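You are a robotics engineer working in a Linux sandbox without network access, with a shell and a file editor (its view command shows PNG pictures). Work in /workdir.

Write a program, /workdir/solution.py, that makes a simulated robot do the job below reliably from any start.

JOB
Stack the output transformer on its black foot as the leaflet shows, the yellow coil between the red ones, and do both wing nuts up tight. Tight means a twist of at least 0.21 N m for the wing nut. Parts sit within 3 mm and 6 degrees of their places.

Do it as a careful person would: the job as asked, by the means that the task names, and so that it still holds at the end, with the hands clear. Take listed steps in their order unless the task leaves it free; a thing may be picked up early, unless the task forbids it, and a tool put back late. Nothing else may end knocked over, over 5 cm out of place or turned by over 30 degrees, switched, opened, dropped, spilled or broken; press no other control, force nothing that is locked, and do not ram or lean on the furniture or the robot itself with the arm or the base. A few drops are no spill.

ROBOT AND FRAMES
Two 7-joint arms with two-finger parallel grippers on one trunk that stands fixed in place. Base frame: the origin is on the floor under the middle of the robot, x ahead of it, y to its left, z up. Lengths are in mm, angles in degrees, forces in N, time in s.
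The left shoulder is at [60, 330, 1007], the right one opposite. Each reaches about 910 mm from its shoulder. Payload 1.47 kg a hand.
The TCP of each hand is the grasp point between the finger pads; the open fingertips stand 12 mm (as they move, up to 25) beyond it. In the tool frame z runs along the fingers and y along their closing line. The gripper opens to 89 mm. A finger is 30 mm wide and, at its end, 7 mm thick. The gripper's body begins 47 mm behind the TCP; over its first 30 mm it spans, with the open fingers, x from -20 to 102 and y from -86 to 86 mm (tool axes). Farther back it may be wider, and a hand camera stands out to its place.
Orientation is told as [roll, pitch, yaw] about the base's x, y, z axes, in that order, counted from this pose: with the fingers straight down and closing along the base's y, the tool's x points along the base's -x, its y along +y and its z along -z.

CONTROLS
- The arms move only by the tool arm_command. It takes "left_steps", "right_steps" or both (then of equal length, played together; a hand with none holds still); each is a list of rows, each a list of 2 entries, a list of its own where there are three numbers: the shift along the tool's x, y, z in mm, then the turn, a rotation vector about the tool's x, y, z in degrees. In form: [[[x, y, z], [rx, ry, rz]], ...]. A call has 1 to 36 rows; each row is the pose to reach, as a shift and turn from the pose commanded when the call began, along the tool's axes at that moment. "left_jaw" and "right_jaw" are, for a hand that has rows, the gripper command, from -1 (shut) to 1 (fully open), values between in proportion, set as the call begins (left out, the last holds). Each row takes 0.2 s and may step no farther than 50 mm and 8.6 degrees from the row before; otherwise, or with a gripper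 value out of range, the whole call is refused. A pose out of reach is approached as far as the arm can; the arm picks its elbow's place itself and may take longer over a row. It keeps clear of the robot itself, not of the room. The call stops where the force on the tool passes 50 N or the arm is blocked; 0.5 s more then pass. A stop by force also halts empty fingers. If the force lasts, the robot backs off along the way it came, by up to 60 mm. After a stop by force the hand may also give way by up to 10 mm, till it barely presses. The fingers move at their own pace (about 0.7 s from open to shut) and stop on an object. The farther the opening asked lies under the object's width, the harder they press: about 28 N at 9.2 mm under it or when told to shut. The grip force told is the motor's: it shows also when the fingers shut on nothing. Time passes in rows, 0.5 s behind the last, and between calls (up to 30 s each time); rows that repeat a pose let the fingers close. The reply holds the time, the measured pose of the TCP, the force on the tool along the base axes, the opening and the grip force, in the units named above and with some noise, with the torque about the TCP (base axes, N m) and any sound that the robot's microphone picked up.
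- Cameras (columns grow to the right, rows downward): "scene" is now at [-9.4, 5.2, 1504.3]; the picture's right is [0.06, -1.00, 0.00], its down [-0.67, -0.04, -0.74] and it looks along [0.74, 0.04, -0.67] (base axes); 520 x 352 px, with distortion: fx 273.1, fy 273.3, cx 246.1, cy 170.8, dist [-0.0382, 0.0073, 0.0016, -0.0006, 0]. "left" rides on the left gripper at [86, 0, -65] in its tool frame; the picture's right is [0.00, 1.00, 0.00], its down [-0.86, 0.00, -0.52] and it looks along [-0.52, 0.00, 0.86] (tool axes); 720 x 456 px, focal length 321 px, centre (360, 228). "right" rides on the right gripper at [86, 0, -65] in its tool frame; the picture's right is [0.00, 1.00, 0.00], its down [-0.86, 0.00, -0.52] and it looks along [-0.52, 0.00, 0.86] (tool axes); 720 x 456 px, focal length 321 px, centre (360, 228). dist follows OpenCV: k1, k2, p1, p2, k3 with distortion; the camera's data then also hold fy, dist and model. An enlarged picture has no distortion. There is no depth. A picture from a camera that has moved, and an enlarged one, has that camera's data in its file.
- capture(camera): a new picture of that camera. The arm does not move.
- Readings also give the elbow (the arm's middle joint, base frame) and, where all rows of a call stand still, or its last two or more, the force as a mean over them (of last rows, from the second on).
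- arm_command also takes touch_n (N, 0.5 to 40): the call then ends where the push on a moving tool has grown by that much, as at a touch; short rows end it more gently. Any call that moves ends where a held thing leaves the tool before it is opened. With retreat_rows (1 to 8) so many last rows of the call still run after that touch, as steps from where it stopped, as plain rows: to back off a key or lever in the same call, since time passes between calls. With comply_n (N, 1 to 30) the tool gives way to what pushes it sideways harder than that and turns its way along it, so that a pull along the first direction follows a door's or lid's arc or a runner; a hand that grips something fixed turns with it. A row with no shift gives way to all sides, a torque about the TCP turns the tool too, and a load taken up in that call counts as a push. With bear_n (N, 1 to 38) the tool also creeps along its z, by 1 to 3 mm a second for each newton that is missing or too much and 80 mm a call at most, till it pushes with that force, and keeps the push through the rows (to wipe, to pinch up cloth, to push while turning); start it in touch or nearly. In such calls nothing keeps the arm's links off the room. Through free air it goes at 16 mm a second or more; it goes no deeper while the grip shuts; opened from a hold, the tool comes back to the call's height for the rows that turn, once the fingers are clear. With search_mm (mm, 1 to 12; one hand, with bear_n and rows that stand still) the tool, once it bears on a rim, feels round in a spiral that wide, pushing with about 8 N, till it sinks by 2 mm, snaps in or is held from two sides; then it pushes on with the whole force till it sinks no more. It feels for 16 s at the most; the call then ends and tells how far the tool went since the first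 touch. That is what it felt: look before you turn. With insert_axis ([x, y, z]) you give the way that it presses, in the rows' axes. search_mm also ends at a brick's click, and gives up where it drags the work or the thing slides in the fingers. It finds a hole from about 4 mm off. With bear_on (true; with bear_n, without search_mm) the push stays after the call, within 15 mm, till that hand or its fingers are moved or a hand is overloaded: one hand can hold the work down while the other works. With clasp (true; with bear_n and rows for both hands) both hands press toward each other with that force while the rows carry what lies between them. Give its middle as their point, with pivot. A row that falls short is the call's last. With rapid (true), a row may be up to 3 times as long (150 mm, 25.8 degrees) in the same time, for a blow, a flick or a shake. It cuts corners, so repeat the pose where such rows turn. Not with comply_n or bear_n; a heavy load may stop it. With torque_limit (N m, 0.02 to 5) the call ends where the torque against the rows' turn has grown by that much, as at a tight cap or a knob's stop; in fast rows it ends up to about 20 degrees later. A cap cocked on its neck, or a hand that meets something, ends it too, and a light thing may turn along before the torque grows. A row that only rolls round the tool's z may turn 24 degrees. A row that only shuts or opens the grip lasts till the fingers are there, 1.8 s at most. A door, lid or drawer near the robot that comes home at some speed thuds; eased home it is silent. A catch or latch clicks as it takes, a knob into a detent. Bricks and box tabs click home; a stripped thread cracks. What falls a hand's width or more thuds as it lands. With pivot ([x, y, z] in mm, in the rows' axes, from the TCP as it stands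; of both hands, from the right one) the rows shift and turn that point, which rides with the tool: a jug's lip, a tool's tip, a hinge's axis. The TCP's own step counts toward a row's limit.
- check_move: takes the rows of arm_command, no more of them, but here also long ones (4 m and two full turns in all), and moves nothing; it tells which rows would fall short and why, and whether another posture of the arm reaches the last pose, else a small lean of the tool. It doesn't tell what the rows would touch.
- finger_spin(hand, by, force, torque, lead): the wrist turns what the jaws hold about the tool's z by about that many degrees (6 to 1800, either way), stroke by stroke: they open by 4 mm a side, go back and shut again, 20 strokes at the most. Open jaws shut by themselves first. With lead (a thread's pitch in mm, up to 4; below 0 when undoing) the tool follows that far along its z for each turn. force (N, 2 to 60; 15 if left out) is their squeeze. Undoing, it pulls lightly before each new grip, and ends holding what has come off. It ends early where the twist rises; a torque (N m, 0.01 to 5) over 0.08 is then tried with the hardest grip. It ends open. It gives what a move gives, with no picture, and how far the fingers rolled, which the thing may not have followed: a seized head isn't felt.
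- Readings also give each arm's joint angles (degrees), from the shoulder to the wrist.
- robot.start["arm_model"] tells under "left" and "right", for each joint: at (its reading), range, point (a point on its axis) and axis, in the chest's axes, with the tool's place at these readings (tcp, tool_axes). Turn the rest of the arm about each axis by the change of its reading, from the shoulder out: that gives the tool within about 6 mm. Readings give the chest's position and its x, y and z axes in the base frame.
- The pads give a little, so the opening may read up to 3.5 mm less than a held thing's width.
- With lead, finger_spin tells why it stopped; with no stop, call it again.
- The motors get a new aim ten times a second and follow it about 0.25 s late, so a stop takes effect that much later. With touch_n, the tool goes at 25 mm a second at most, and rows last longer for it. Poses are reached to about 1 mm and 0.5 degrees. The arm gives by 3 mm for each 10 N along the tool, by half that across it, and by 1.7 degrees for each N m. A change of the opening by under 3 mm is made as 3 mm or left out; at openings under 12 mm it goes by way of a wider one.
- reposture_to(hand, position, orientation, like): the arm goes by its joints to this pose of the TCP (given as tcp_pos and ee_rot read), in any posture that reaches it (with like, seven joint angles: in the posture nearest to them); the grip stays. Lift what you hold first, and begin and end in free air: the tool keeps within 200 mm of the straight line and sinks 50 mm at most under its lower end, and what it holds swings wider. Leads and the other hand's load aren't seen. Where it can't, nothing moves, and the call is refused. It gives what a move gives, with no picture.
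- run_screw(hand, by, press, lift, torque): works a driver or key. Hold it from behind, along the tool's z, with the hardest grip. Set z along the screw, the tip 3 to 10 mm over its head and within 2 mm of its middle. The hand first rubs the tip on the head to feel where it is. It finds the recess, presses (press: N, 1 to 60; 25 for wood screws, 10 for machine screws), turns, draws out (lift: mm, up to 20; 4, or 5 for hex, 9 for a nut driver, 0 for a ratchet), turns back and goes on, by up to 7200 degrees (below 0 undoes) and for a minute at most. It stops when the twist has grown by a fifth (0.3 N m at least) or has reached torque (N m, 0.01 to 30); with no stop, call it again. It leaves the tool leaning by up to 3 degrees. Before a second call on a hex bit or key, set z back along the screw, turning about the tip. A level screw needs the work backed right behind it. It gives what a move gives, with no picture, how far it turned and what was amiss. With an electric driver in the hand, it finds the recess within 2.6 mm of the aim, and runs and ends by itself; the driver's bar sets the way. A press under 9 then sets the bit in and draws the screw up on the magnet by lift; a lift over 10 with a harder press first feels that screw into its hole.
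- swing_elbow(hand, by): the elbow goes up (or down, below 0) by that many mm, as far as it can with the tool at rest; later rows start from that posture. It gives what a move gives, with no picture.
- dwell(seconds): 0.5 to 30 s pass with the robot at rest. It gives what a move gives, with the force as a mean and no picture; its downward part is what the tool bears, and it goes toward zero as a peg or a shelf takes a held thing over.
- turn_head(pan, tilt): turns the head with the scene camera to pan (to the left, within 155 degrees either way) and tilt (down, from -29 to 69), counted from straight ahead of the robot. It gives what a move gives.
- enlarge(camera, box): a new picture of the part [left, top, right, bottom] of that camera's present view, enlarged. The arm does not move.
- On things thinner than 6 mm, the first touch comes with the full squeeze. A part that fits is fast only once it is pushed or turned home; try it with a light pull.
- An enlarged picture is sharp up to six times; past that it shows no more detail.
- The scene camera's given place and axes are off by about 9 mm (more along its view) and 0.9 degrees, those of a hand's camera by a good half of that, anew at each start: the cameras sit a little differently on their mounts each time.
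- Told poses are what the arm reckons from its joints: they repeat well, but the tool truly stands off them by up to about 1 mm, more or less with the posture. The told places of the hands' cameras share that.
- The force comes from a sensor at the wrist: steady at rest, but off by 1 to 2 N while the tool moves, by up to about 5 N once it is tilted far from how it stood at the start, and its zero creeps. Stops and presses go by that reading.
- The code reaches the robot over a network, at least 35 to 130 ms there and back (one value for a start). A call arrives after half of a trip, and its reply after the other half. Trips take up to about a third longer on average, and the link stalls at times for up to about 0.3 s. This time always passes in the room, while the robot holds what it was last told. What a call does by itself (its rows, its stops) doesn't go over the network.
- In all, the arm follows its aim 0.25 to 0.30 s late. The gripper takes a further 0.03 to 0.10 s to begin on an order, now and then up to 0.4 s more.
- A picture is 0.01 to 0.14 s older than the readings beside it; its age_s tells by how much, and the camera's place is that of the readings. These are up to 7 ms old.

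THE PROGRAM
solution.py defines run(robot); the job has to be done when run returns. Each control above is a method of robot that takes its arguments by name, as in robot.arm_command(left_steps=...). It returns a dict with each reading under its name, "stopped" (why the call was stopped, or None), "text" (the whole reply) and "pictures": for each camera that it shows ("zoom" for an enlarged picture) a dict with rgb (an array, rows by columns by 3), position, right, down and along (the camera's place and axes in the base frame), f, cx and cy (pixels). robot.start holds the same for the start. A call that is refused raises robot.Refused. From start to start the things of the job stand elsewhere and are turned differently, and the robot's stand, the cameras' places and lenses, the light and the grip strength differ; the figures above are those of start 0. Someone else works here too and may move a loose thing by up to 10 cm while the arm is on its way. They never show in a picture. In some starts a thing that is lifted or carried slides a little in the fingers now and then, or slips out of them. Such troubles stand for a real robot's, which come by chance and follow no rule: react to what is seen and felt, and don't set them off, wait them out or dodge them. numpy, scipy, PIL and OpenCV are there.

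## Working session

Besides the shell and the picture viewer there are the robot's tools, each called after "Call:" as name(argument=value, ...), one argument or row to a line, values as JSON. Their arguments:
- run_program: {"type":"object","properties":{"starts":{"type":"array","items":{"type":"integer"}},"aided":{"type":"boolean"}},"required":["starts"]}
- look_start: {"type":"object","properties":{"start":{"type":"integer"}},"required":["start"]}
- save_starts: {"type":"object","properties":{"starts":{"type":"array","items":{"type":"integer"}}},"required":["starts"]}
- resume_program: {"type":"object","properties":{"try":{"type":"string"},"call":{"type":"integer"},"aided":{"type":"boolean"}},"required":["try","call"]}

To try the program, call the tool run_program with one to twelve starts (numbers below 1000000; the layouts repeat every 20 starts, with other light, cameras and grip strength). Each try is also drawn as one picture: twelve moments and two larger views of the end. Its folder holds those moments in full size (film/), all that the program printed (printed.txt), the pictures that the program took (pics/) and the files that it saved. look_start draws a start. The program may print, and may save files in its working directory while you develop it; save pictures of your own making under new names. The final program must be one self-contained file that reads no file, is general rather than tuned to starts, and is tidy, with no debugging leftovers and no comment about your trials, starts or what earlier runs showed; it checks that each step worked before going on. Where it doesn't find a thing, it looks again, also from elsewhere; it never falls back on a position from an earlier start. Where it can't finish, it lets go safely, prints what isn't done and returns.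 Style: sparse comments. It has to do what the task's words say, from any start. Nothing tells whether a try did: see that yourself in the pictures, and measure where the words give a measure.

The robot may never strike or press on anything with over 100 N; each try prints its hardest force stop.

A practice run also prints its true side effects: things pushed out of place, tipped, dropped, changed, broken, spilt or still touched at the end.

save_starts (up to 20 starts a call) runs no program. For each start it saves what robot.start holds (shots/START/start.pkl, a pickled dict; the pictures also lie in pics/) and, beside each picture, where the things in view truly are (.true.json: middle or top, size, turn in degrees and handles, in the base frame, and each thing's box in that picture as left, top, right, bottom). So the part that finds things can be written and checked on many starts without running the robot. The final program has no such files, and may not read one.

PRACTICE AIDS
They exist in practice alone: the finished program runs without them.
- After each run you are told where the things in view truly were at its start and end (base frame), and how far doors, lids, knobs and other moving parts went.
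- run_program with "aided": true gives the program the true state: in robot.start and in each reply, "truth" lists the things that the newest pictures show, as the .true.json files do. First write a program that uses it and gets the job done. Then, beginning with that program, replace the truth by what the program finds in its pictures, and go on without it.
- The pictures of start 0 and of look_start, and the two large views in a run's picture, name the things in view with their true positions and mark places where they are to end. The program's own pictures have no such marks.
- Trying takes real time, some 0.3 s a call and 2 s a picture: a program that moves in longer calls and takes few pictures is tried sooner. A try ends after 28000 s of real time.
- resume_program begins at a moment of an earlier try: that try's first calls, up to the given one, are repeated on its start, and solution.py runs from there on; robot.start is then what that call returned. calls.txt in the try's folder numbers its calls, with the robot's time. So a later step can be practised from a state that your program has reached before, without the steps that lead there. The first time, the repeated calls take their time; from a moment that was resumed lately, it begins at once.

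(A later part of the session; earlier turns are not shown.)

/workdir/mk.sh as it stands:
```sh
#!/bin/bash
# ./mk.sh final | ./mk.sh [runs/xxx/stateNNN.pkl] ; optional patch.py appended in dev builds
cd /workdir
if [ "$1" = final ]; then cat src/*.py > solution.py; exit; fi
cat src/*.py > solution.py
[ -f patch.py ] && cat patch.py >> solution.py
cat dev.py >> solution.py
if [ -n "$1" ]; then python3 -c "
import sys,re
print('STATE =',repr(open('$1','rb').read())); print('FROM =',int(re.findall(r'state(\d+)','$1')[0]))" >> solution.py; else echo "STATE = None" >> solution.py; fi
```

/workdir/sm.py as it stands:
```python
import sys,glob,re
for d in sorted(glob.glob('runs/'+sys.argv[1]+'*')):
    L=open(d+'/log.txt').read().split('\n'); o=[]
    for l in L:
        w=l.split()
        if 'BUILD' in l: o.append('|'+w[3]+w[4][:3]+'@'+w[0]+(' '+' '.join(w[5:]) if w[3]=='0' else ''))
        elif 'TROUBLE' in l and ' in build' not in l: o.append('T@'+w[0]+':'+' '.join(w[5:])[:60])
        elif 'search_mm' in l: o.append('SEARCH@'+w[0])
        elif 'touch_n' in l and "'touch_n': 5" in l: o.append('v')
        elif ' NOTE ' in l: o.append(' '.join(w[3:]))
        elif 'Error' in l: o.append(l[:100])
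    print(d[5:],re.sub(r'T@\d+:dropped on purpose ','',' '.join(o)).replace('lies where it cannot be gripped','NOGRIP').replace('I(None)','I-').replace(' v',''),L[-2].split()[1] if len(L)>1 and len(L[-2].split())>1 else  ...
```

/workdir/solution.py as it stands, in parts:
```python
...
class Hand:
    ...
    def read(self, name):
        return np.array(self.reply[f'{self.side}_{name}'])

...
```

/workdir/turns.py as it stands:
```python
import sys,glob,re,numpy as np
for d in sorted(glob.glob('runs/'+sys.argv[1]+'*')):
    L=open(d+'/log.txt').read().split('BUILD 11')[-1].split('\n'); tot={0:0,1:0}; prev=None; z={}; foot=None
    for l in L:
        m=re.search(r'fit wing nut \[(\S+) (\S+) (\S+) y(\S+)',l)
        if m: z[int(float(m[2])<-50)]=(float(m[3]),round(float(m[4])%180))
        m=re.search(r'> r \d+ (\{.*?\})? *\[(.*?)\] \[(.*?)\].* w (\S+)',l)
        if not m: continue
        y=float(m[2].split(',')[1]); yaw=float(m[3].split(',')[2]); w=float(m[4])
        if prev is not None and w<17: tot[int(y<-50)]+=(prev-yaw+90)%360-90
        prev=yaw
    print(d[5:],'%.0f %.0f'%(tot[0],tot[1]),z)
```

```bash
cd /workdir && cat src/6_job.py
```

```text
# ---------------------------------------------------------------- the job

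def centred(held, kind, play=0.0):
    """A part's pose in the tool's frame, moved to midway between the pads."""
    side = apply(held, (0, 0, kind.height / 2))[1]
    return step(y=np.clip(side, -play, play) - side) @ held


class Job(Bench):
    def __init__(self, robot):
        super().__init__(robot)
        self.mishaps = (Trouble, robot.Refused)
        self.part, self.failed_grips = None, []

    # ---- gripping

    def obstacles(self, part):
        """Points on the stack, and on the other loose parts."""
        rivals = self.rivals(part)
        others = [p.points for p in self.loose if p not in rivals]
        return np.vstack([p.points for p in self.stack]), np.vstack(others + [np.zeros(3)])

    def tried(self, take):
        return sum(abs(step_of(inv(take) @ T)).max() < 20 for T in self.failed_grips)

    def grip(self, part, yaw, lean):
        """The tool's pose for taking an upright part, turned by yaw from the part's own frame."""
        kind, T = part.kind, level(part.T)
        low = max(kind.low, min(self.floor - T[2, 3], 0) + 1.2) + 12 * np.sin(np.radians(abs(lean)))
        middle = (max(low, 0) + kind.height) / 2
        R = attitude(yaw, lean)
        return T @ pose(middle * UP - R[:, 2] * (tip_z(kind.width) - (middle - low) / -R[2, 2]), R)

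    def plan(self, part, place):
        """The hand, grip and turn at the seat that serve with the least lean, if any do."""
        kind, options = part.kind, []
        hands = [hand for hand in self.hands if self.own_side(hand, part.middle)]
        turns = range(0, 360, kind.symmetry), range(0, 360, 30 if kind.small else 180)
        for hand, yaw, seat_yaw in product(hands, *turns):
            for lean in range(0, 22):
                take = self.grip(part, yaw, lean)
                put = self.seat(place) @ step(rz=seat_yaw - yaw) @ inv(level(part.T)) @ take
                if hand.spare_reach(raised(put, place.depth + 10)) >= 8:
                    tipped = norm(turn_of(inv(take) @ hand.ease(raised(take, 8))))
                    rolls = abs(hand.roll(take)), abs(hand.roll(put))
                    if tipped < 3.5 and max(rolls) < 160:
                        options.append((lean + tipped + sum(rolls) / 100, take, hand, yaw, lean, seat_yaw))
                    break
        stack, loose = self.obstacles(part)
        for _, take, *plan in sorted(options, key=lambda o: o[0]):
            low, above = Body(gripper_bulk(kind.width + 14), take), Body(gripper_bulk(OPEN), raised(take, 30))
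            if not (low.contains(stack, 3) or above.contains(stack, 3) or low.contains(loose, 0) or self.tried(take)):
                return plan
        return None

    def headroom(self, part, take, width):
        """How far back from a grip the fingers stand clear over the part."""
        rise = part.points[:, 2].max() + 4 - Body(finger_bulk(width), take).bottom
        return rise / (backed(take, 1) - take)[2, 3]

    def pinch(self, hand, part, take, across, room, overlap):
        """Comes down round a part and shuts; a touch on the way may leave the grip shallower."""
        width = min(across + room, OPEN)
        hand.go(backed(take, self.headroom(part, take, width)), width=width, exact=True)
        touched = hand.lower(take, lambda left: left < 4, 6, backed)
        blocked = touched and norm((hand.tool - take)[:3, 3]) > max(overlap - 3, 2)
        if touched and not blocked:
            hand.go(backed(hand.aim, 0.8 + tip_z(across) - tip_z(width)))
        if not blocked:
            hand.jaws(0)
        if blocked or not hand.holds(across):
            self.failed_grips += [take, take @ step(rz=180)]
            raise Trouble(f'the {part.kind.name} was not gripped')
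        self.forget(part)
        part.across, part.held = across, centred(inv(hand.tool) @ part.T, part.kind)

    def take(self, hand, part, yaw, lean):
        """Looks again from just above, and grips."""
        kind = part.kind
        self.cross(hand, raised(self.grip(part, yaw, lean), kind.overlap + 26))
        for _ in range(3):
            before = part.T
            share = fit_standing(hand.zoom(part.corners(9)), kind, part, self.things, 7, 3 * (kind.stand > 0))
            if share < (SURE if part.inspected else 0.68):
                part.T = before
                raise Trouble(f'the {kind.name} is not where it was')
            part.T = facing(part.T, yaw_of(before), kind.symmetry)
            moved = step_of(inv(before) @ part.T)
            if norm(moved[:3]) < 6 and abs(moved[5]) < 15:
                break
            hand.go(raised(self.grip(part, yaw, lean), kind.overlap + 26))
        self.pinch(hand, part, self.grip(part, yaw, lean), kind.width, 14, kind.overlap)
        part.held = pose(part.held[:3, 3], inv(attitude(0, lean)))

    # ---- standing up a part that can't be taken to its place as it lies

    def jaw_lines(self, part):
        """For each pair of opposite faces: their points, and a tool's pose with the pads on them."""
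        P = part.shape.marks[:, :3]
        for axis, sign in product(range(3), (1, -1)):
            along, normal = P[:, axis], sign * part.T[:3, axis]
            if abs(normal[2]) > 0.75:
                continue
            ends = P[along < along.min() + 0.7], P[along > along.max() - 0.7]
            middle = apply(part.T, np.mean([f(end, 0) for end in ends for f in (np.min, np.max)], 0))
            flat = unit(normal * (1, 1, 0))
            thin = abs(normal[2]) > 0.03 and np.ptp(part.points @ flat) < np.ptp(along) + 3
            for y in (normal, flat) if thin else (normal,):
                z = unit(y[2] * y - UP)
                yield [apply(part.T, end) for end in ends], pose(middle, np.c_[np.cross(y, z), y, z])

    def any_grips(self, part):
        """Cost, tool's pose, width and overlap of each grip that fits the part."""
        stack, loose = self.obstacles(part)
        ground = min(self.ground(part.middle), part.points[:, 2].min() + 1) + 0.8
        for faces, T in self.jaw_lines(part):
            length, across, _ = np.ptp(apply(inv(T), np.vstack(faces)), axis=0)
            if across > OPEN - 8:
                continue
            shut, wide = gripper_bulk(across), gripper_bulk(across + 9)
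            for lean, shift in product(range(-45, 66, 5), spread(length / 2, max(length / 8, 4))):
                deepest = T @ step(shift, ry=lean) @ step(z=9 - tip_z(across))
                lack = max(ground - min(Body(hull, deepest).bottom for hull in (shut, wide)), 0)
                for back in lack / max(-deepest[2, 2], 0.1) + np.array([0, 3, 6]):
                    take = deepest @ step(z=-back)
                    sides = [apply(inv(take), face) for face in faces]
                    overlap = tip_z(across) - max(Q[abs(Q[:, 0]) < 12, 2].min(initial=99) for Q in sides)
                    if overlap < 2:
                        break
                    if not Body(wide, take).contains(stack, 2):
                        crowded = Body(wide, take).contains(loose, 0.5) or Body(shut, take).contains(loose, 1.5)
                        cost = 40 * crowded + 50 * self.tried(take) + 0.4 * abs(shift) + 0.3 * lean_of(take)
                        yield cost - 3 * min(overlap, 10), take, across, overlap
                        if not crowded:
                            break

    def free_spot(self, hand, part):
        """A place on the board near the part and the robot, clear of all things and their rests."""
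        taken = apply(inv(self.board), np.vstack(self.rests + [p.points for p in self.things]))[:, :2]
        studs = apply(inv(self.board) @ self.foot.T, [(-STUD_X, 0, 0), (STUD_X, 0, 0)])[:, :2]
        half = np.array([part.kind.half[0], np.clip(part.kind.half[0], 28, 38)])
        here = apply(inv(self.board), part.middle)[:2]

        def worth(p):
            room = min((abs(taken - p) - half).max(1).min(), norm(studs - p, axis=1).min() - 125, 28)
            return room - 0.04 * norm(p - here) + 0.06 * p[1] - 0.03 * abs(p[0])

        spots = product(*[spread(size - 5, 10) for size in BOARD_HALF - half])
        spots = [np.array(p) for p in spots if self.own_side(hand, apply(self.board, (*p, 0)))]
        return apply(self.board, (*max(spots, key=worth), 0))

    def stances(self, hand, part):
        """Cost and pose, on a free spot, of each way to leave a part: upright, nearly so, or as it lay."""
        kind, tilt, spot = part.kind, tilt_of(part.T), pose(self.free_spot(hand, part))
        axis = unit(np.cross(UP, part.T[2, :3]) + 1e-9)
        steady = 0.65 * np.degrees(np.arctan2(min(kind.half), kind.height / 2))
        for left in [*np.arange(0, min(tilt, steady) + 1e-6, steady / 4), *[tilt] * int(tilt > steady)]:
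            for yaw in range(0, 360, 90 if kind.half[0] < 50 else 180):
                tipped = Part(kind, step(rz=yaw_of(self.board) + yaw) @ pose(R=turn(-left * axis)))
                T = spot @ step(*-tipped.middle[:2], -tipped.points[:, 2].min()) @ tipped.T
                yield 0.4 * left if left <= steady else 200 + 60 * T[0, 2], T

    def puts(self, hand, stances, held, across):
        """Cost and tool's pose for each stance that the hand can reach with this hold."""
        hull, tool = gripper_bulk(across + 7), inv(held)
        for cost, T in stances:
            put = T @ tool
            if lean_of(put) < 66:
                drop = max(self.floor + 1.5 - Body(hull, put).bottom, 0)
                if drop < 16 and self.serves(hand, put):
                    yield cost + 2.5 * drop + 0.3 * lean_of(put) + abs(hand.roll(put)) / 30, raised(put, drop)

    def serves(self, hand, T):
        return abs(hand.roll(T)) < 155 and hand.spare_reach(raised(T, 8)) > 7

    def way_over(self, start, end):
        """Up, across and down, as high as the studs make it necessary."""
        line = apply(inv(self.foot.T), np.linspace(start[:3, 3], end[:3, 3], 20))[:, :2]
        reach = LANE + 2.5 * max(lean_of(start), lean_of(end))
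        by_studs = (abs(line) < (STUD_X + reach, reach)).all(1).any()
        high = max(self.floor + (STUD_TOP + 65 if by_studs else 75), start[2, 3])
        return at_height(start, high), at_height(end, high), end

    def put_down(self, hand, part, put):
        hand.go(backed(hand.aim, 6), pace=3)
        hand.go(*self.way_over(hand.aim, raised(put, 16)), pace=25)
        hand.lower(raised(put, -4), lambda left: left < 9, 4)
        part.T, part.held = hand.tool @ part.held, None
        hand.jaws(part.across + 7)
        hand.go(backed(hand.aim, self.headroom(part, hand.aim, hand.width) + 10), pace=15)

    def moves(self, hand, part):
        """The grips and the poses to let go in that would leave a part better off, the best first."""
        stances, options = list(self.stances(hand, part)), []
        for cost, take, across, overlap in self.any_grips(part):
            if self.serves(hand, take):
                options += [(cost + more + abs(hand.roll(take)) / 30, take, put, across, overlap)
                            for more, put in self.puts(hand, stances, inv(take) @ part.T, across)]
        others = np.vstack(self.obstacles(part))
        for _, take, put, across, overlap in sorted(options, key=lambda o: o[0]):
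            if not Body(gripper_bulk(across + 7), put).contains(others, 4):
                yield take, put, across, overlap

    def rearrange(self, part):
        """Takes a part in whatever way it allows and sets it down better."""
        hand, refused = self.nearest(part.middle), []
        self.take_bearings(hand)
        if part.kind is COLLAR:
            part.T = part.T @ step(rz=np.degrees(np.arctan2(part.T[2, 1], part.T[2, 0])))
        for take, put, across, overlap in self.moves(hand, part):
            turns = np.array([take, put])[:, :3, :3]
            if any(abs(turns - other).max() < 0.2 for other in refused):
                continue
            above = backed(take, self.headroom(part, take, across + 9) + 20)
            if hand.reaches(above, take, *self.way_over(take, put)):
                self.cross(hand, above, min(across + 9, OPEN))
                self.pinch(hand, part, take, across, 9, overlap)
                return self.put_down(hand, part, put @ inv(take) @ hand.tool)
            refused.append(turns)
        raise Trouble(f'the {part.kind.name} lies where it cannot be gripped')

    # ---- placing

    def carry(self, hand, part, hover):
        """Low along the front of the foot, then up and in between or over the studs."""
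        start = hand.aim
        low = self.floor + 32 - part.held[2, 3] * start[2, 2]
        x, y, _ = apply(inv(self.foot.T), start[:3, 3])
        if abs(x) < STUD_X + LANE and y < LANE - 10:
            low = max(hover[2, 3], low + STUD_TOP - 20)
        corner = apply(self.foot.T, (x, LANE, 0))
        stage = pose(hover[:3, 3] + LANE * self.foot.T[:3, 1], hover[:3, :3])
        hand.go(raised(start, 6), pace=3)
        hand.go(at_height(start, low), at_height(pose(corner, start[:3, :3]), low),
                at_height(stage, low), stage, hover, pace=20 if part.kind.small else 32, exact=True)

    def sight_held(self, hand, part, place):
        """Measures the held part and what it goes on in the same picture."""
        part.T, host = hand.tool @ part.held, self.host(place)
        entry = self.seat(place) @ step(z=place.depth - 12)
        view = hand.zoom(np.vstack([part.corners(5), Part(part.kind, entry).corners(3)]))
        if fit_held(view, part.kind, part, self.stack) < 0.4:
            raise Trouble(f'the {part.kind.name} was not seen in the hand')
        part.held = centred(inv(view.tool) @ part.T, part.kind, 0.3)
        part.T = view.tool @ part.held
        if host is not self.foot:
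            refine([(view, host)], {host: (host.T, [0.5, 0.5, 0.2, 0.1, 0.1, 0.5])}, self.stack + [part])
        elif self.measure_stack(view, [part]) < 0.2 and len(self.stack) == 1:
            self.measured_by = None
            raise Trouble('the foot is not where it was')

    def seated_tool(self, part, place, seat_yaw):
        return self.seat(place) @ step(rz=seat_yaw) @ inv(part.held)

    def rub_home(self, hand):
        """Small circles under a light push, so that no hole's rim stays on a stud's shoulder."""
        circles = [step(1.4 * np.cos(a), 1.4 * np.sin(a)) @ hand.aim for a in np.arange(16) * np.pi / 4]
        hand.send([hand.aim] * 3 + circles + [hand.aim] * 2, bear_n=4)

    def insert(self, hand, part, place, seat_yaw):
        kind = part.kind
        gap = place.depth + np.clip(kind.overlap + 5, 14, 24)
        self.carry(hand, part, raised(self.seated_tool(part, place, seat_yaw), gap))
        for attempt in range(4):
            for _ in range(3):
                self.sight_held(hand, part, place)
                goal = self.seated_tool(part, place, seat_yaw)
                if hand.spare_reach(raised(goal, place.depth)) < -8:
                    raise Trouble(f'the {kind.name} has swung in the fingers')
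                off = step_of(inv(hand.ease(raised(goal, gap))) @ hand.tool)
                if norm(off[:3]) < 3 and norm(off[3:]) < 3:
                    break
                hand.go(raised(goal, gap), exact=True)
            hand.go(raised(goal, place.depth + 4), exact=True)
            hand.lower(raised(goal, -3), lambda left: left < 7 or left > place.depth - 1)
            feel = place.over_studs or attempt > 0 and place.depth > 0
            for _ in range(2):
                if feel and hand.tool[2, 3] - goal[2, 3] > 2.5 and hand.holds(kind.width):
                    hand.send([hand.aim] * 5, bear_n=6, search_mm=2, insert_axis=(-hand.aim[2, :3]).tolist())
            short = hand.tool[2, 3] - goal[2, 3]
            if not hand.holds(kind.width):
                raise Trouble(f'the {kind.name} left the fingers')
            if short < 2.5:
                return self.rub_home(hand) if kind is STRIP else None
            hand.go(raised(hand.aim, gap - short), pace=5)
            hand.go(raised(goal, gap), exact=True)
        raise Trouble(f'the {kind.name} does not go in')

    def release(self, hand, part):
        part.T, part.held = hand.tool @ part.held, None
        hand.jaws(part.kind.width + 10)
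        clear = max(hand.aim[2, 3] + part.kind.overlap + 20, self.floor + STUD_TOP + 32)
        hand.go(at_height(hand.aim, clear), pace=15)
        hand.jaws(OPEN)

    def confirm(self, hand, part, place):
        view = hand.zoom(np.vstack([part.corners(8), apply(self.foot.T, [(place.x, 0, STUD_TOP + 5)])]))
        part.T = step(*self.seat(place)[:3, 3], rz=yaw_of(part.T))
        sd = [2, 2, 1, 0.3, 0.3, 0.01 if part.kind is COLLAR else 3]
        share = refine([(view, part)], {part: (part.T, sd)}, self.stack)
        if place.host is FOOT:
            self.measure_stack(view, [part])
        elif share > 0.8:
            core = self.host(place)
            known = at_height(core.T, part.T[2, 3] - place.z)
            refine([(view, core)], {core: (known, [1, 1, 0.05, 0.02, 0.02, 1])}, self.stack + [part])
        if share < 0.5 or not self.sits(part, place, 2.5):
            raise Trouble(f'the {part.kind.name} does not sit in its place')

    def recover(self):
        """Empties the hand that was at work and backs it off; gives where its part was last."""
        hand, part = self.active, self.part
        self.forget(part)
        if part and part.held is not None:
            part.T = hand.tool @ part.held
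            if hand.holds(part.across):
                puts = list(self.puts(hand, self.stances(hand, part), part.held, part.across))
                as_held = pose(self.free_spot(hand, part) + hand.aim[:3, 3] - part.T[:3, 3], hand.aim[:3, :3])
                self.put_down(hand, part, min(puts, key=lambda o: o[0])[1] if puts else as_held)
            part.held = None
        if hand:
            if hand.read('finger_force') > 5:
                hand.jaws(hand.width + 8)
            hand.send(hand.path([backed(hand.aim, 25)], 10))
            if hand.strained:
                hand.send(hand.path([at_height(hand.aim, self.floor + 230)], 25))
                hand.reposture(hand.ease(self.lookout(hand)))
        return part and part.middle

    def build(self, place, lost=None):
        """Gets one part into its place, whatever happens to it on the way."""
        self.part, self.failed_grips = lost, []
        for attempt in range(18):
            try:
                near = self.recover() if attempt or lost else None
                part = self.part = self.find(place, near)
                if self.sits(part, place, 2.5):
                    self.forget(part)
                else:
                    plan = tilt_of(part.T) < 3.5 and self.plan(part, place)
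                    if not plan:
                        self.rearrange(part)
                        continue
                    hand, yaw, lean, seat_yaw = plan
                    self.take_bearings(hand)
                    self.take(hand, part, yaw, lean)
                    self.insert(hand, part, place, seat_yaw)
                    self.release(hand, part)
                    self.confirm(hand, part, place)
                part.place, self.part = place, None
                self.stack.append(part)
                return
            except self.mishaps:
                pass
        raise Stuck(f'the {place.kind.name} could not be placed')

    # ---- the wing nuts

    def nut_grip(self, hand, nut, roll):
        """The tool round a nut's hub, at this roll of the wrist."""
        tips = max(nut.T[2, 3] + 2, self.foot.T[2, 3] + NUT_Z + 3.5)
        T = at_height(self.seat(nut.place), tips + tip_z(NUT.width))
        return hand.ease(pose(T[:3, 3], attitude(hand.bearing(T) + 180)), 7) @ step(rz=-roll)

    def sight_nut(self, hand, nut, middle):
        """Looks how the wings stand, and whether the nut has come down as far as it was turned."""
        roll = middle + wrap(hand.roll(nut.T) - middle, 180)
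        self.cross(hand, raised(self.nut_grip(hand, nut, roll), 32))
        view, stud = hand.zoom(nut.corners(9)), self.seat(nut.place)
        nut.T = step(*stud[:2, 3], stud[2, 3] - 3.5, rz=yaw_of(nut.T))
        snap([view], nut, self.stack, lattice(spread(0.6, 0.6), spread(0.6, 0.6), spread(5, 1), rz=spread(90, 5)), 0.7)
        prior = step(*stud[:2, 3], nut.T[2, 3], rz=yaw_of(nut.T))
        if refine([(view, nut)], {nut: (prior, [0.3, 0.3, 2, 0.3, 0.3, 10])}, self.stack) < SURE:
            raise Trouble('a wing nut was not seen on its stud')
        seen = stud[2, 3] - nut.T[2, 3]
        if abs(seen - nut.travel) > 2.5:
            nut.travel = seen if seen > 2 else 0.0
        nut.T = at_height(nut.T, stud[2, 3] - nut.travel)

    def straddle(self, hand, nut, middle):
        """Sets the fingers beside the wings; gives the wrist's roll."""
        roll = middle + wrap(hand.roll(nut.T) - middle, 180)
        grip = self.nut_grip(hand, nut, roll)
        hand.go(raised(grip, 20), raised(grip, 18), width=WINGS_FREE)
        if hand.lower(grip, lambda left: False, 6):
            raise Trouble('the fingers met something at a wing nut')
        return roll

    def twist(self, hand, nut, by, pace, limit, press=0.0):
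        """Grips a nut and turns it on; tells if it was stopped by a twist of that limit."""
        start = hand.aim
        hand.jaws(0)
        if not hand.holds(NUT.width):
            raise Trouble('a wing nut was not gripped')
        angles = np.linspace(0, by, int(np.ceil(abs(by) / pace)) + 1)[1:]
        why = hand.send([start @ step(z=press + PITCH * a / 360, rz=a) for a in angles], torque_limit=limit)
        turned = by / 2 + wrap(yaw_of(start) - yaw_of(hand.tool) - by / 2)
        nut.travel = max(nut.travel + PITCH * turned / 360, 0.0)
        nut.T = step(*nut.T[:2, 3], self.seat(nut.place)[2, 3] - nut.travel, rz=yaw_of(hand.tool))
        return bool(why)

    def run_down(self, hand, nut):
        """Half turns, till the nut is a little short of the strip; tells if it ran freely."""
        roll = self.straddle(hand, nut, 20)
        for stroke in range(20):
            by = min(roll + 90, (FREE_RUN - nut.travel) / PITCH * 360)
            stopped = self.twist(hand, nut, by, 22.5, 0.15, press=1.0 * (stroke < 2))
            hand.jaws(WINGS_FREE)
            if stopped or nut.travel > FREE_RUN - 0.05:
                break
            roll = 90
            hand.send([self.nut_grip(hand, nut, r) for r in spread(90, 22.5)])
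        return not stopped

    def tighten(self, hand, nut):
        """One slow stroke; if the nut stops, small steps till the twist at rest shows it tight."""
        roll = self.straddle(hand, nut, 70)
        zero, tight = hand.twist, False
        if self.twist(hand, nut, min(roll + 145, 140), 4, 0.25):
            for _ in range(20):
                hand.send([hand.aim @ step(rz=1.2)] * 2)
                tight = hand.twist - zero > TIGHT
                if tight:
                    hand.send([hand.aim @ step(rz=-2)])
                    break
        hand.jaws(WINGS_FREE)
        return tight

    def reseat_strip(self, hand, nut):
        """Backs a nut off and rubs the strip down onto the collars."""
        for _ in range(2):
            self.sight_nut(hand, nut, -70)
            self.straddle(hand, nut, -70)
            self.twist(hand, nut, -135, 8, 0.9)
            hand.jaws(WINGS_FREE)
        strip = next(p for p in self.stack if p.kind is STRIP)
        take = min((self.grip(strip, yaw, 0) for yaw in (0, 180)), key=lambda T: abs(hand.roll(T)))
        self.cross(hand, raised(take, 35))
        self.pinch(hand, strip, take, STRIP.width, 14, STRIP.overlap)
        self.rub_home(hand)
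        self.release(hand, strip)

    def do_up(self):
        """Both nuts are run down alike and tightened turn and turn about: one alone would lever the
        other end up. They count as tight after three strokes in a row that prove it."""
        hand, down = self.nearest(self.foot.middle), FREE_RUN - 0.1
        proofs = misses = reseats = 0
        for i in range(40):
            nuts = self.stack[-2:]
            nut = next((n for n in nuts[::-1] if n.travel < down), nuts[i % 2])
            try:
                self.take_bearings(hand)
                self.sight_nut(hand, nut, 20 if nut.travel < down else 70)
                if nut.travel >= down:
                    proofs = proofs + 1 if self.tighten(hand, nut) else 0
                    if proofs == 3:
                        return
                    continue
                proofs = 0
                if self.run_down(hand, nut) or nut.travel >= down:
                    continue
                if reseats < 3:
                    reseats += 1
                    self.reseat_strip(hand, nut)
                elif nut.travel > FREE_RUN - 2:
                    down = nut.travel - 0.1
                else:
                    break
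            except self.mishaps:
                proofs, misses = 0, misses + 1
                hand.jaws(WINGS_FREE)
                self.recover()
                if misses % 2 == 0:
                    self.stack.remove(nut)
                    self.build(nut.place, nut)
        raise Stuck('the wing nuts are not tight')

    # ---- the whole job

    def work(self):
        if not self.stack:
            self.prepare()
        for place in LEAFLET[len(self.stack) - 1:]:
            self.build(place)
        self.do_up()
        self.park(self.active)

    def withdraw(self):
        try:
            self.recover()
            if self.active:
                self.park(self.active)
        except self.mishaps as trouble:
            print('The hand could not be taken clear:', trouble)


def run(robot):
    job = Job(robot)
    try:
        job.work()
    except (Stuck, *job.mishaps) as trouble:
        left = [place.kind.name for place in LEAFLET[max(len(job.stack) - 1, 0):]]
        print(f'Stopped: {trouble}. Not done:', ', '.join(left + ['tightening the wing nuts']))
        job.withdraw()
```

```bash
cd /workdir && cat src/3_see.py
```

```text
# ---------------------------------------------------------------- fitting shapes to pictures

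FIRM = 0.15
LENS_PRIOR = (np.eye(4), [5, 5, 8, 0.5, 0.5, 0.5])
MOUNT = framed((86, 0, -65), [(0, 1, 0), (-0.856, 0, -0.517), (-0.517, 0, 0.856)])


class Lens:
    """mount is the told place of a hand's camera on the tool and T corrects it; tan is how it shows the board."""

    def __init__(self):
        self.mount, self.T, self.tan = MOUNT, np.eye(4), None


class View:
    """A picture from a hand's camera."""

    def __init__(self, picture, lens, width=None):
        self.rgb, self.lens = picture['rgb'], lens
        self.f, self.centre = picture['f'], np.array([picture['cx'], picture['cy']])
        self.size = np.array(self.rgb.shape[1::-1])
        self.told = framed(picture['position'], [picture[k] for k in ('right', 'down', 'along')])
        self.tool = self.told @ inv(lens.mount)
        self.fingers = [] if width is None else [Body(finger_bulk(width), self.tool)]
        self.blurred = {}

    @property
    def camera(self):
        return self.told @ self.lens.T

    def project(self, P):
        Q = apply(inv(self.camera), P)
        return self.centre + self.f * Q[..., :2] / np.maximum(Q[..., 2:], 1), Q[..., 2]

    def sample(self, uv, blur):
        blur = min((0.8, 1.6, 3.2, 6.4), key=lambda b: abs(np.log(b / blur)))
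        if blur not in self.blurred:
            self.blurred[blur] = np.sqrt(cv2.GaussianBlur(self.rgb.astype('f4'), (0, 0), blur) + 4)
        rows = (uv - 0.5).astype('f4').reshape(-1, uv.shape[-2], 2)
        out = [cv2.remap(self.blurred[blur], rows[i:i + 30000], None, cv2.INTER_LINEAR,
                         borderMode=cv2.BORDER_REPLICATE) for i in range(0, len(rows), 30000)]
        return np.concatenate(out).reshape(*uv.shape[:-1], 3)

    def hidden(self):
        """The pixels that the fingers may cover."""
        mask = np.zeros(self.rgb.shape[:2], 'u1')
        for body in self.fingers:
            for lo, hi in body.shape.boxes:
                uv = self.project(apply(body.T, list(product(*zip(lo, hi)))))[0]
                cv2.fillConvexPoly(mask, cv2.convexHull(np.clip(uv, -9999, 9999).astype('i4')), 1)
        return mask > 0

    def visible(self, body, others):
        eye = self.camera[:3, 3]
        P, D = body.outline(eye)
        W = apply(body.T, P)
        uv, depth = self.project(W)
        ok = (depth > 15) & (uv > 4).all(1) & (uv < self.size - 4).all(1)
        ok &= norm(np.cross(D @ body.T[:3, :3].T, unit(W - eye)), axis=1) > 0.2
        ok &= ~body.hides(eye, W, -0.2)
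        for other in self.fingers + list(others):
            if other is not body:
                ok &= ~other.hides(eye, W, 0.4)
        return P[ok], D[ok]

    def edges(self, body, others, reach):
        """Each visible point, the plane of sight through the edge found near it, and its pixel size."""
        P, D = self.visible(body, others)
        if len(P) == 0:
            return P, D, np.zeros(0), np.zeros(0)
        uv, depth = self.project(apply(body.T, P))
        t = unit(self.project(apply(body.T, P + 0.1 * D))[0] - uv)
        n, scale = t[:, ::-1] * (1, -1), self.f / depth
        pitch = np.maximum(reach * scale / 10, 0.4)
        across = (np.arange(-12, 13) * pitch[:, None])[:, None, :, None] * n[:, None, None]
        along = (np.linspace(-1, 1, 5) * np.maximum(0.35 * scale, 1.5)[:, None])[:, :, None, None]
        blur = max(np.median(pitch), 0.8)
        profile = self.sample(uv[:, None, None] + across + along * t[:, None, None], blur).mean(1)
        g = norm(profile[:, 2:] - profile[:, :-2], axis=2) / (2 * pitch[:, None]) * max(blur, 1.2)
        peak = (g[:, 1:-1] >= g[:, :-2]) & (g[:, 1:-1] > g[:, 2:])
        worth = np.sqrt(g[:, 1:-1]) * peak * np.exp(-0.5 * (np.arange(-10, 11) / 7) ** 2)
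        i, j = np.arange(len(P)), worth.argmax(1) + 1
        a, b, c = g[i, j - 1], g[i, j], g[i, j + 1]
        off = (j - 11 + 0.5 * (a - c) / np.minimum(a - 2 * b + c, -1e-6)) * pitch
        ray = np.c_[(uv + off[:, None] * n - self.centre) / self.f, np.ones(len(P))]
        planes = unit(np.cross(ray, np.c_[t, np.zeros(len(P))]))
        return P, planes, 1 / scale, b * (worth.max(1) > 0)

    def contrast(self, body, others, steps, blur_mm):
        """Summed edge strength along the outline, for each step away from the body's pose."""
        P, D = self.visible(body, others)
        if len(P) < 6:
            return np.zeros(len(steps))
        keep = slice(None, None, len(P) // 120 + 1)
        T = body.T @ steps
        W, D = (np.einsum('aij,nj->ani', T[:, :3, :3], v[keep]) for v in (P, D))
        uv, depth = self.project(W + T[:, None, :3, 3])
        blur = max(blur_mm * self.f / np.median(depth), 0.8)
        n = unit(self.project(W + T[:, None, :3, 3] + 0.1 * D)[0] - uv + 1e-9)[..., ::-1] * (blur, -blur)
        g = norm(self.sample(uv + n, blur) - self.sample(uv - n, blur), axis=-1)
        return (g / (g + 0.7)).mean(1) * len(P)


def snap(views, body, others, steps, blur_mm):
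    body.T = body.T @ steps[sum(v.contrast(body, others, steps, blur_mm) for v in views).argmax()]


def refine(sights, priors, others=(), reaches=(2, 1.2, 0.7, 0.5)):
    """Moves the bodies (or lenses) in priors, {body: (pose, spread)}, till the outlines of the
    (view, body) sights lie on the pictures' edges. Gives the share of points that then do."""
    slot = {body: slice(6 * i, 6 * i + 6) for i, body in enumerate(priors)}
    stiffness = np.concatenate([1 / np.square(sd, dtype=float) for _, sd in priors.values()])
    for reach in reaches:
        found = [view.edges(body, others, reach) for view, body in sights]
        for _ in range(3):
            H = np.diag(stiffness)
            b = stiffness * np.concatenate([step_of(inv(T) @ k.T) for k, (T, _) in priors.items()])
            hits = 0
            for (view, body), (P, planes, pixel, strength) in zip(sights, found):
                M = inv(view.camera) @ body.T
                Q, own = apply(M, P), planes @ M[:3, :3]
                miss = (Q * planes).sum(1)
                J = np.zeros((len(P), len(b)))
                if body in slot:
                    J[:, slot[body]] = np.c_[own, np.radians(np.cross(P, own))]
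                if view.lens in slot:
                    J[:, slot[view.lens]] = -np.c_[planes, np.radians(np.cross(Q, planes))]
                firm = np.clip((strength - 0.05) / FIRM, 0, 1)
                soft = np.maximum(reach / 3, 0.7 * pixel)
                weight = firm / (1 + (miss / soft) ** 2) ** 2 / (0.2 + pixel) ** 2
                H, b = H + J.T @ (J * weight[:, None]), b + J.T @ (weight * miss)
                hits += firm[abs(miss) < np.maximum(0.22, 0.6 * pixel)].sum()
            move = -np.linalg.solve(H, b)
            for body in priors:
                body.T = body.T @ step(*move[slot[body]])
    return hits / max(sum(len(f[0]) for f in found), 20)


def calibrate(views, fingers):
    """Finds how the camera sits on its mount from close-ups of the open fingers."""
    lens = views[0].lens
    lens.T = np.eye(4)
    shifts = lattice(spread(15, 1.5), spread(15, 1.5), spread(24, 1.5))
    steps = lens.mount @ inv(shifts) @ inv(lens.mount)
    lens.T = shifts[sum(v.contrast(fingers, (), steps, 1.0) for v in views).argmax()]
    prior = {lens: LENS_PRIOR}
    return refine([(v, fingers) for v in views], prior, reaches=(3, 2, 1.2, 0.7, 0.5))


# ---------------------------------------------------------------- finding things

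def tints(rgb):
    """Logarithms of green, of red over green and of green over blue."""
    r, g, b = np.moveaxis(np.log(cv2.GaussianBlur(rgb.astype('f4'), (0, 0), 0.6) + 3), -1, 0)
    return np.dstack([g, r - g, g - b])


def against_board(view):
    """Tints less those of the tan board as this camera last showed it; None if it never did."""
    t = tints(view.rgb)
    tan = (t[..., 0] > 4.2) & (abs(t[..., 1] - 0.2) < 0.15) & (abs(t[..., 2] - 0.28) < 0.16)
    tan = cv2.erode((tan & (t[..., 1] + t[..., 2] > 0.26)).astype('u1'), np.ones((5, 5)))
    count, label, stats, _ = cv2.connectedComponentsWithStats(tan)
    if count > 1 and stats[1:, -1].max() > 0.02 * tan.size:
        view.lens.tan = np.median(t[label == 1 + stats[1:, -1].argmax()], axis=0)
    return None if view.lens.tan is None else t - view.lens.tan


def find_board(picture):
    """How much of the board the head camera sees, and its rough pose; its size tells its height."""
    t = tints(picture['rgb'])
    K = np.array([[picture['f'], 0, picture['cx']], [0, picture['fy'], picture['cy']], [0, 0, 1]])
    eye, axes = np.array(picture['position']), np.array([picture[k] for k in ('right', 'down', 'along')])
    found = []
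    for tan in product((0.12, 0.17, 0.22, 0.27, 0.32), (0.18, 0.23, 0.28, 0.33, 0.38)):
        mask = (t[..., 0] > 3.9) & (abs(t[..., 1:] - tan) < 0.1).all(-1)
        mask = cv2.morphologyEx(mask.astype('u1'), cv2.MORPH_OPEN, np.ones((3, 3)))
        for blob in cv2.findContours(mask, cv2.RETR_EXTERNAL, cv2.CHAIN_APPROX_NONE)[0]:
            if cv2.contourArea(blob) < 800:
                continue
            flat = cv2.undistortPoints(blob + 0.5, K, np.array(picture['dist'], float))[:, 0]
            rays = np.c_[flat, np.ones(len(flat))] @ axes
            ground = (1000 * rays[:, :2] / np.maximum(-rays[:, 2:], 0.05)).astype('f4')
            middle, (a, b), angle = cv2.minAreaRect(ground)
            scales = np.array([2, 2.05]) * BOARD_HALF / (max(a, b), min(a, b))
            place, fill = eye + scales.min() * np.r_[middle, -1000], cv2.contourArea(ground) / (a * b)
            whole = scales.min() / scales.max()
            if fill > 0.7 and whole > 0.6 and norm(place[:2]) < 1000 and 500 < place[2] < 1100:
                found.append((fill + whole, whole, *place, (angle + 90 * (b > a)) % 180))
    if not found:
        return 0.0, None
    _, whole, x, y, z, yaw = np.median(sorted(found)[len(found) // 2:], axis=0)
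    return whole, step(x, y, z, rz=yaw)


def fit_board(view, rough):
    """The board's pose from its long edges in a hand's picture."""
    t = against_board(view)
    if t is None:
        return None
    s = Shape()
    s.rect(0, *BOARD_HALF, 0, 100, 20, 4)
    board, view = Body(s, rough), copy(view)
    warmth = np.clip(1 - abs(t[..., 1] + t[..., 2]) / 0.44, 0, 1) * (t[..., 0] > -0.7)
    view.rgb, view.blurred = np.dstack([200 + 300 * warmth] * 3), {}
    snap([view], board, (), lattice(0, spread(48, 4), spread(60, 4), rz=spread(4, 1)), 3.0)
    snap([view], board, (), lattice(spread(90, 2)), 2.0)
    share = refine([(view, board)], {board: (rough, [50, 50, 50, 0.01, 0.01, 5])}, reaches=(10, 6, 3, 2))
    return level(board.T) if share > 0.4 else None


def spot(view, kind, board, most=5):
    """Rough poses where the picture shows a kind's colour in the shape of its footprint."""
    t = against_board(view)
    if t is None:
        return []
    likeness = kind.likeness(t) * ~view.hidden()
    cell = 1.0 if kind.small else 2.0
    grid = np.meshgrid(spread(BOARD_HALF[0] + 130, cell), spread(BOARD_HALF[1] + 130, cell))
    P = apply(board, np.dstack([*grid, np.full(grid[0].shape, kind.stand + kind.height)]))
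    plan = cv2.remap(likeness.astype('f4'), (view.project(P)[0] - 0.5).astype('f4'), None, cv2.INTER_LINEAR)
    a, b = kind.half
    x, y = np.meshgrid(*[spread(np.hypot(a, b) + 10, cell)] * 2)
    yaws = [0] if kind is COLLAR else np.arange(0, 180, 30 if kind.small else 7.5)
    scores = []
    for yaw in np.radians(yaws):
        u, v = abs(x * np.cos(yaw) + y * np.sin(yaw)), abs(y * np.cos(yaw) - x * np.sin(yaw))
        out = np.maximum(u - a, v - b)
        hole = np.maximum(u, v) < kind.hole
        inside, around = (out < -1) & ~hole, (out > 3) & (out < 10) | hole
        scores.append(cv2.filter2D(plan, -1, (inside / inside.sum() - around / around.sum()).astype('f4')))
    score, which = np.max(scores, 0), np.argmax(scores, 0)
    score[(abs(grid[0]) > BOARD_HALF[0]) | (abs(grid[1]) > BOARD_HALF[1])] *= 0.5
    found = []
    while len(found) < most and score.max() > 0.18:
        i = np.unravel_index(score.argmax(), score.shape)
        found.append((score[i], step(*P[i] - UP * kind.height, rz=yaw_of(board) + yaws[which[i]])))
        score[norm(P - P[i], axis=-1) < max(min(a, b) * 1.5, a, 18)] = 0
    return found


def colour_match(views, kind, T, others):
    """How well what shows inside the outline of a part at this pose has the part's colour."""
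    body, samples = Body(kind.shape, T), []
    for view in views:
        t, eye = against_board(view), view.camera[:3, 3]
        uv = np.mgrid[4:view.size[0]:8, 4:view.size[1]:8].reshape(2, -1).T
        rays = unit(np.c_[(uv - view.centre) / view.f, np.ones(len(uv))]) @ view.camera[:3, :3].T
        inside = body.hides(eye, eye + 1000 * rays, -0.5)
        for other in view.fingers + others:
            inside &= ~other.hides(eye, eye + norm(body.points - eye, axis=1).min() * rays, 0)
        samples += list(kind.likeness(t[uv[inside, 1], uv[inside, 0]], 1.5))
    return np.mean(samples or [0])


def fit_standing(view, kind, body, others, span, rise):
    """Fits an upright thing that stands within span (sideways) and rise (in height) of its pose."""
    start = body.T = level(body.T)
    ray = inv(body.T)[:3, :3] @ (body.T[:3, 3] - view.camera[:3, 3])
    along_sight = [step(*ray * z / ray[2]) for z in spread(rise, 3)]
    pitch = max(span / 6, 0.7) if kind.small else max(span / 6, 1.2)
    turns = 0 if kind is COLLAR else spread(90, 7.5) if kind is NUT else spread(min(span, 9), 1.5)
    if kind.hole and span > 8:
        turns = np.r_[turns, turns + 90]
    steps = lattice(spread(span, pitch), spread(span, pitch), rz=turns)
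    snap([view], body, others, np.concatenate([s @ steps for s in along_sight]), 0.7 * pitch)
    sd = [span, span, max(rise, 0.3 if kind.small else 1), 0.05, 0.05, 0.01 if kind is COLLAR else 10]
    prior = step(*body.T[:2, 3], start[2, 3], rz=yaw_of(body.T))
    return refine([(view, body)], {body: (prior, sd)}, others, (1.5 * pitch, 1.5, 1, 0.7, 0.5))


def fit_held(view, kind, body, others):
    """Fits a part between the pads, where it may have slid or swung."""
    start = body.T
    span, pitch = (8, 1.0) if kind.small else (12, 1.5)
    swing = spread(21, 3) if kind.small else spread(16, 2)
    pivot = step(z=kind.height / 2)
    steps = pivot @ lattice(spread(span, pitch), 0, spread(span, pitch), ry=swing) @ inv(pivot)
    best, share = start, 0
    for wide in (False, True):
        body.T = start
        if wide:
            snap([view], body, others, steps, 0.7 * pitch)
        sd = [3, 0.3, 3, 0.4, 3, 1] if wide else [0.7, 0.3, 0.3, 0.4, 0.3, 1]
        sd[5] *= 0.01 if kind is COLLAR else 1
        got = refine([(view, body)], {body: (body.T, sd)}, others, (1.5, 1, 0.7, 0.5))
        if got > share + 0.06 * wide:
            best, share = body.T, got
    body.T = best
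    return share


def attitudes(kind):
    """Turns that cover the ways in which a fallen part may lie."""
    yaws = np.arange(0, 360, 15 if kind.small else 6 if kind.half[0] < 50 else 4)
    pitches = [0] if kind is COLLAR else spread(30, 15) if kind.small else spread(10, 10)
    angles = list(product(np.arange(0, 106, 15), pitches, yaws))
    return Rotation.from_euler('xyz', angles, degrees=True).as_matrix()


def apart(kind, A, B):
    """How far the middles and the axes of a part at two poses lie from each other."""
    a, b = (apply(T, (0, 0, kind.height / 2)) for T in (A, B))
    lengthwise = norm(np.cross(A[:3, 0], B[:3, 0])) * kind.half[0] * (kind is not COLLAR)
    return max(norm(a - b), lengthwise, norm(A[:3, 2] - B[:3, 2]) * max(kind.half[1], 12))


def guesses(view, kind, middle, span, most=12):
    """The distinct poses that fit best when the outline, in each attitude, slides over a level plane."""
    cell = 0.8 if kind.small else 1.6
    eye, n = view.camera[:3, 3], int(span / cell)
    axis = spread(span + 1.5 * np.hypot(kind.half[0], kind.height), cell)
    x, y = np.meshgrid(axis, axis)
    uv, depth = view.project(middle + np.dstack([x, y, 0 * x]))
    plan = view.sample(uv, cell * view.f / np.median(depth) / 2)
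    gx, gy = (cv2.GaussianBlur(cv2.Sobel(plan, -1, *d), (0, 0), 0.7) / 2 for d in ((1, 0), (0, 1)))
    g = np.array([norm(gx * np.sin(a) - gy * np.cos(a), axis=-1) for a in np.arange(12) * np.pi / 12])
    g = np.maximum(g - 0.8 * np.roll(g, 6, 0), 0)
    windows = np.lib.stride_tricks.sliding_window_view(g / (g + 0.7), (2 * n + 1,) * 2, (1, 2))
    found, picked = [], []
    for R in attitudes(kind):
        body = Body(kind.shape, pose(middle, R) @ step(z=-kind.height / 2))
        P, D = view.visible(body, ())
        if len(P) < 15:
            continue
        a, b = (apply(body.T, Q) - eye for Q in (P, P + D))
        a, b = (eye[:2] + Q[:, :2] * (middle[2] - eye[2]) / Q[:, 2:] for Q in (a, b))
        way = np.round(np.arctan2(*(b - a).T[::-1]) * 12 / np.pi).astype(int) % 12
        u, v = np.clip(np.round((a - middle[:2] - axis[0]) / cell).astype(int) - n, 0, windows.shape[1] - 1).T
        score = windows[way, v, u].mean(0)
        j, i = np.unravel_index(score.argmax(), score.shape)
        found.append((score.max() * len(P) ** 0.25, step((i - n) * cell, (j - n) * cell) @ body.T))
    for _, T in sorted(found, key=lambda f: -f[0]):
        if len(picked) < most and all(apart(kind, T, S) > 4 * cell for S in picked):
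            picked.append(T)
    return picked


def fit_lying(views, kind, middle, others, span=30, rise=21):
    """Shares and poses, in any attitude, that several views give for a part near middle.
    The views need not agree to the last millimetre, so each one scores a pose for itself."""
    found, free = [], np.array([1, 1, 1, 1, 1, 0.002 if kind is COLLAR else 1])
    for view in views:
        for T in guesses(view, kind, middle, span):
            body = Body(kind.shape, T)
            ray = inv(T)[:3, :3] @ (T[:3, 3] - view.camera[:3, 3])
            along = np.array([step(*ray * z / (T[2, :3] @ ray)) for z in spread(rise, 1.5)])
            snap(views, body, others, along, 1.0 if kind.small else 1.8)
            prior = {body: (body.T, free * (5, 5, 5, 15, 15, 15))}
            refine([(v, body) for v in views], prior, others, (3, 2.5, 2, 1.5, 1, 0.7, 0.5))
            alone = [(v, copy(body)) for v in views]
            share = np.mean([refine([(v, b)], {b: (body.T, free)}, others, (1.5, 1, 0.7, 0.5)) for v, b in alone])
            shown = sum(len(v.visible(body, others)[0]) for v in views)
            whole = sum((~body.hides(v.camera[:3, 3], body.points, -0.2)).sum() for v in views)
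            found.append((share * min(1.6 * shown / whole, 1), body.T))
    return sorted(found, key=lambda f: -f[0])
```

```bash
cd /workdir && ./mk.sh final && cmp solution.py final_v7.txt; python3 - <<'E'
import ast,re,collections
src=open('solution.py').read()
t=ast.parse(src)
words=collections.Counter(re.findall(r'[A-Za-z_]\w*',src))
for n in ast.walk(t):
    if isinstance(n,(ast.FunctionDef,ast.ClassDef)) and words[n.name]<2: print('unused def',n.name)
    if isinstance(n,ast.Name) and isinstance(n.ctx,ast.Store) and words[n.id]<2: print('unused name',n.id)
    if isinstance(n,ast.Attribute) and isinstance(n.ctx,ast.Store) and words[n.attr]<2: print('unused attr',n.attr)
for f in ast.walk(t):
    if isinstance(f,ast.FunctionDef):
        st={n.id for n in ast.walk(f) if isinstance(n,ast.Name) and isinstance(n.ctx,ast.Store)}|{a.arg for a in f.args.args}
        ld={n.id for n in ast.walk(f) if isinstance(n,ast.Name) and isinstance(n.ctx,ast.Load)}
        u=st-ld-{'_','self'}
        if u: print(f.name,u)
print(max(len(l) for l in src.splitlines()))
E
grep -n "open(\|print(\|truth\|import" solution.py; cat s.sh; ls runs/061_start352; wc runs/061_start352/printed.txt
```

```text
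119
2:from collections import Counter
3:from copy import copy
4:from itertools import product
6:import cv2
7:import numpy as np
8:from numpy.linalg import inv, norm
9:from scipy.spatial.transform import Rotation
1708:            print('The hand could not be taken clear:', trouble)
1717:        print(f'Stopped: {trouble}. Not done:', ', '.join(left + ['tightening the wing nuts']))
python3 sm.py $1 | sed 's/ [a-z][a-z][a-z][01]\.[0-9][0-9]/./g; s/stopped in row //g; s/ hand): the held thing left the tool;\?/)SLIP/g; s/ |[0-9]*[a-z]*@[0-9]*/|/g'; python3 turns.py $1 | awk '{printf "%s/%s ",$2,$3}'; cat runs/$1*/printed.txt
calls.txt
film
film.png
fits.pkl
log.txt
pics
printed.txt
solution.py
state024.pkl
state043.pkl
state063.pkl
state092.pkl
state106.pkl
state120.pkl
state139.pkl
state153.pkl
state167.pkl
state182.pkl
state197.pkl
state212.pkl
z006.png
z007.png
z009.png
z013.png
z014.png
z027.png
z029.png
z031.png
z037.png
z043.png
z045.png
z051.png
z056.png
z063.png
z065.png
z071.png
z076.png
z083.png
z085.png
z092.png
z094.png
z100.png
z106.png
z108.png
z114.png
z120.png
z123.png
z125.png
z127.png
z133.png
z139.png
z141.png
z147.png
z153.png
z155.png
z161.png
z167.png
z169.png
z175.png
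z182.png
z184.png
z191.png
z197.png
z199.png
z206.png
z212.png
z214.png
z266.png
z318.png
z326.png
z334.png
z362.png
z390.png
z404.png
z425.png
z433.png
z441.png
z457.png
z485.png
z493.png
z507.png
z522.png
0 0 0 runs/061_start352/printed.txt
```

```bash
cd /workdir && cut -c1-170 runs/061_start352/printed.txt | head -150; cat ex.py; cat fin.py
```

```text
import glob,cv2,numpy as np,sys
rows=[]
for d in sorted(glob.glob('runs/'+sys.argv[1]+'*')):
    z=sorted(glob.glob(d+'/pics/*.png'))[3:]
    full=[i for i,f in enumerate(z) if 'zoom' not in f][2:]
    last=-9
    for i in full:
        if int(z[i].split('/')[-1][:3])<22: continue
        ims=[]
        for f in z[i-2:i+7]:
            im=cv2.resize(cv2.imread(f),(192,122),interpolation=cv2.INTER_AREA); cv2.putText(im,d[-2:]+':'+f.split('/')[-1][:3],(4,14),0,0.5,(0,0,255),2); ims.append(im)
        rows.append(np.hstack(ims))
cv2.imwrite('pics/m.png',np.vstack(rows))
import sys,glob,cv2,numpy as np
ims=[]
for d in sorted(glob.glob('runs/'+sys.argv[1]+'*')):
    z=sorted(glob.glob(d+'/pics/*zoom*.png'))[-2:]
    row=[cv2.resize(cv2.imread(f),(360,228)) for f in z]
    im=np.hstack(row); cv2.putText(im,d.split('_')[-1],(4,16),0,0.6,(0,0,255),2); ims.append(im)
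while len(ims)%2: ims.append(ims[0]*0)
cv2.imwrite('pics/m.png',np.vstack([np.hstack(ims[i:i+2]) for i in range(0,len(ims),2)]))
```

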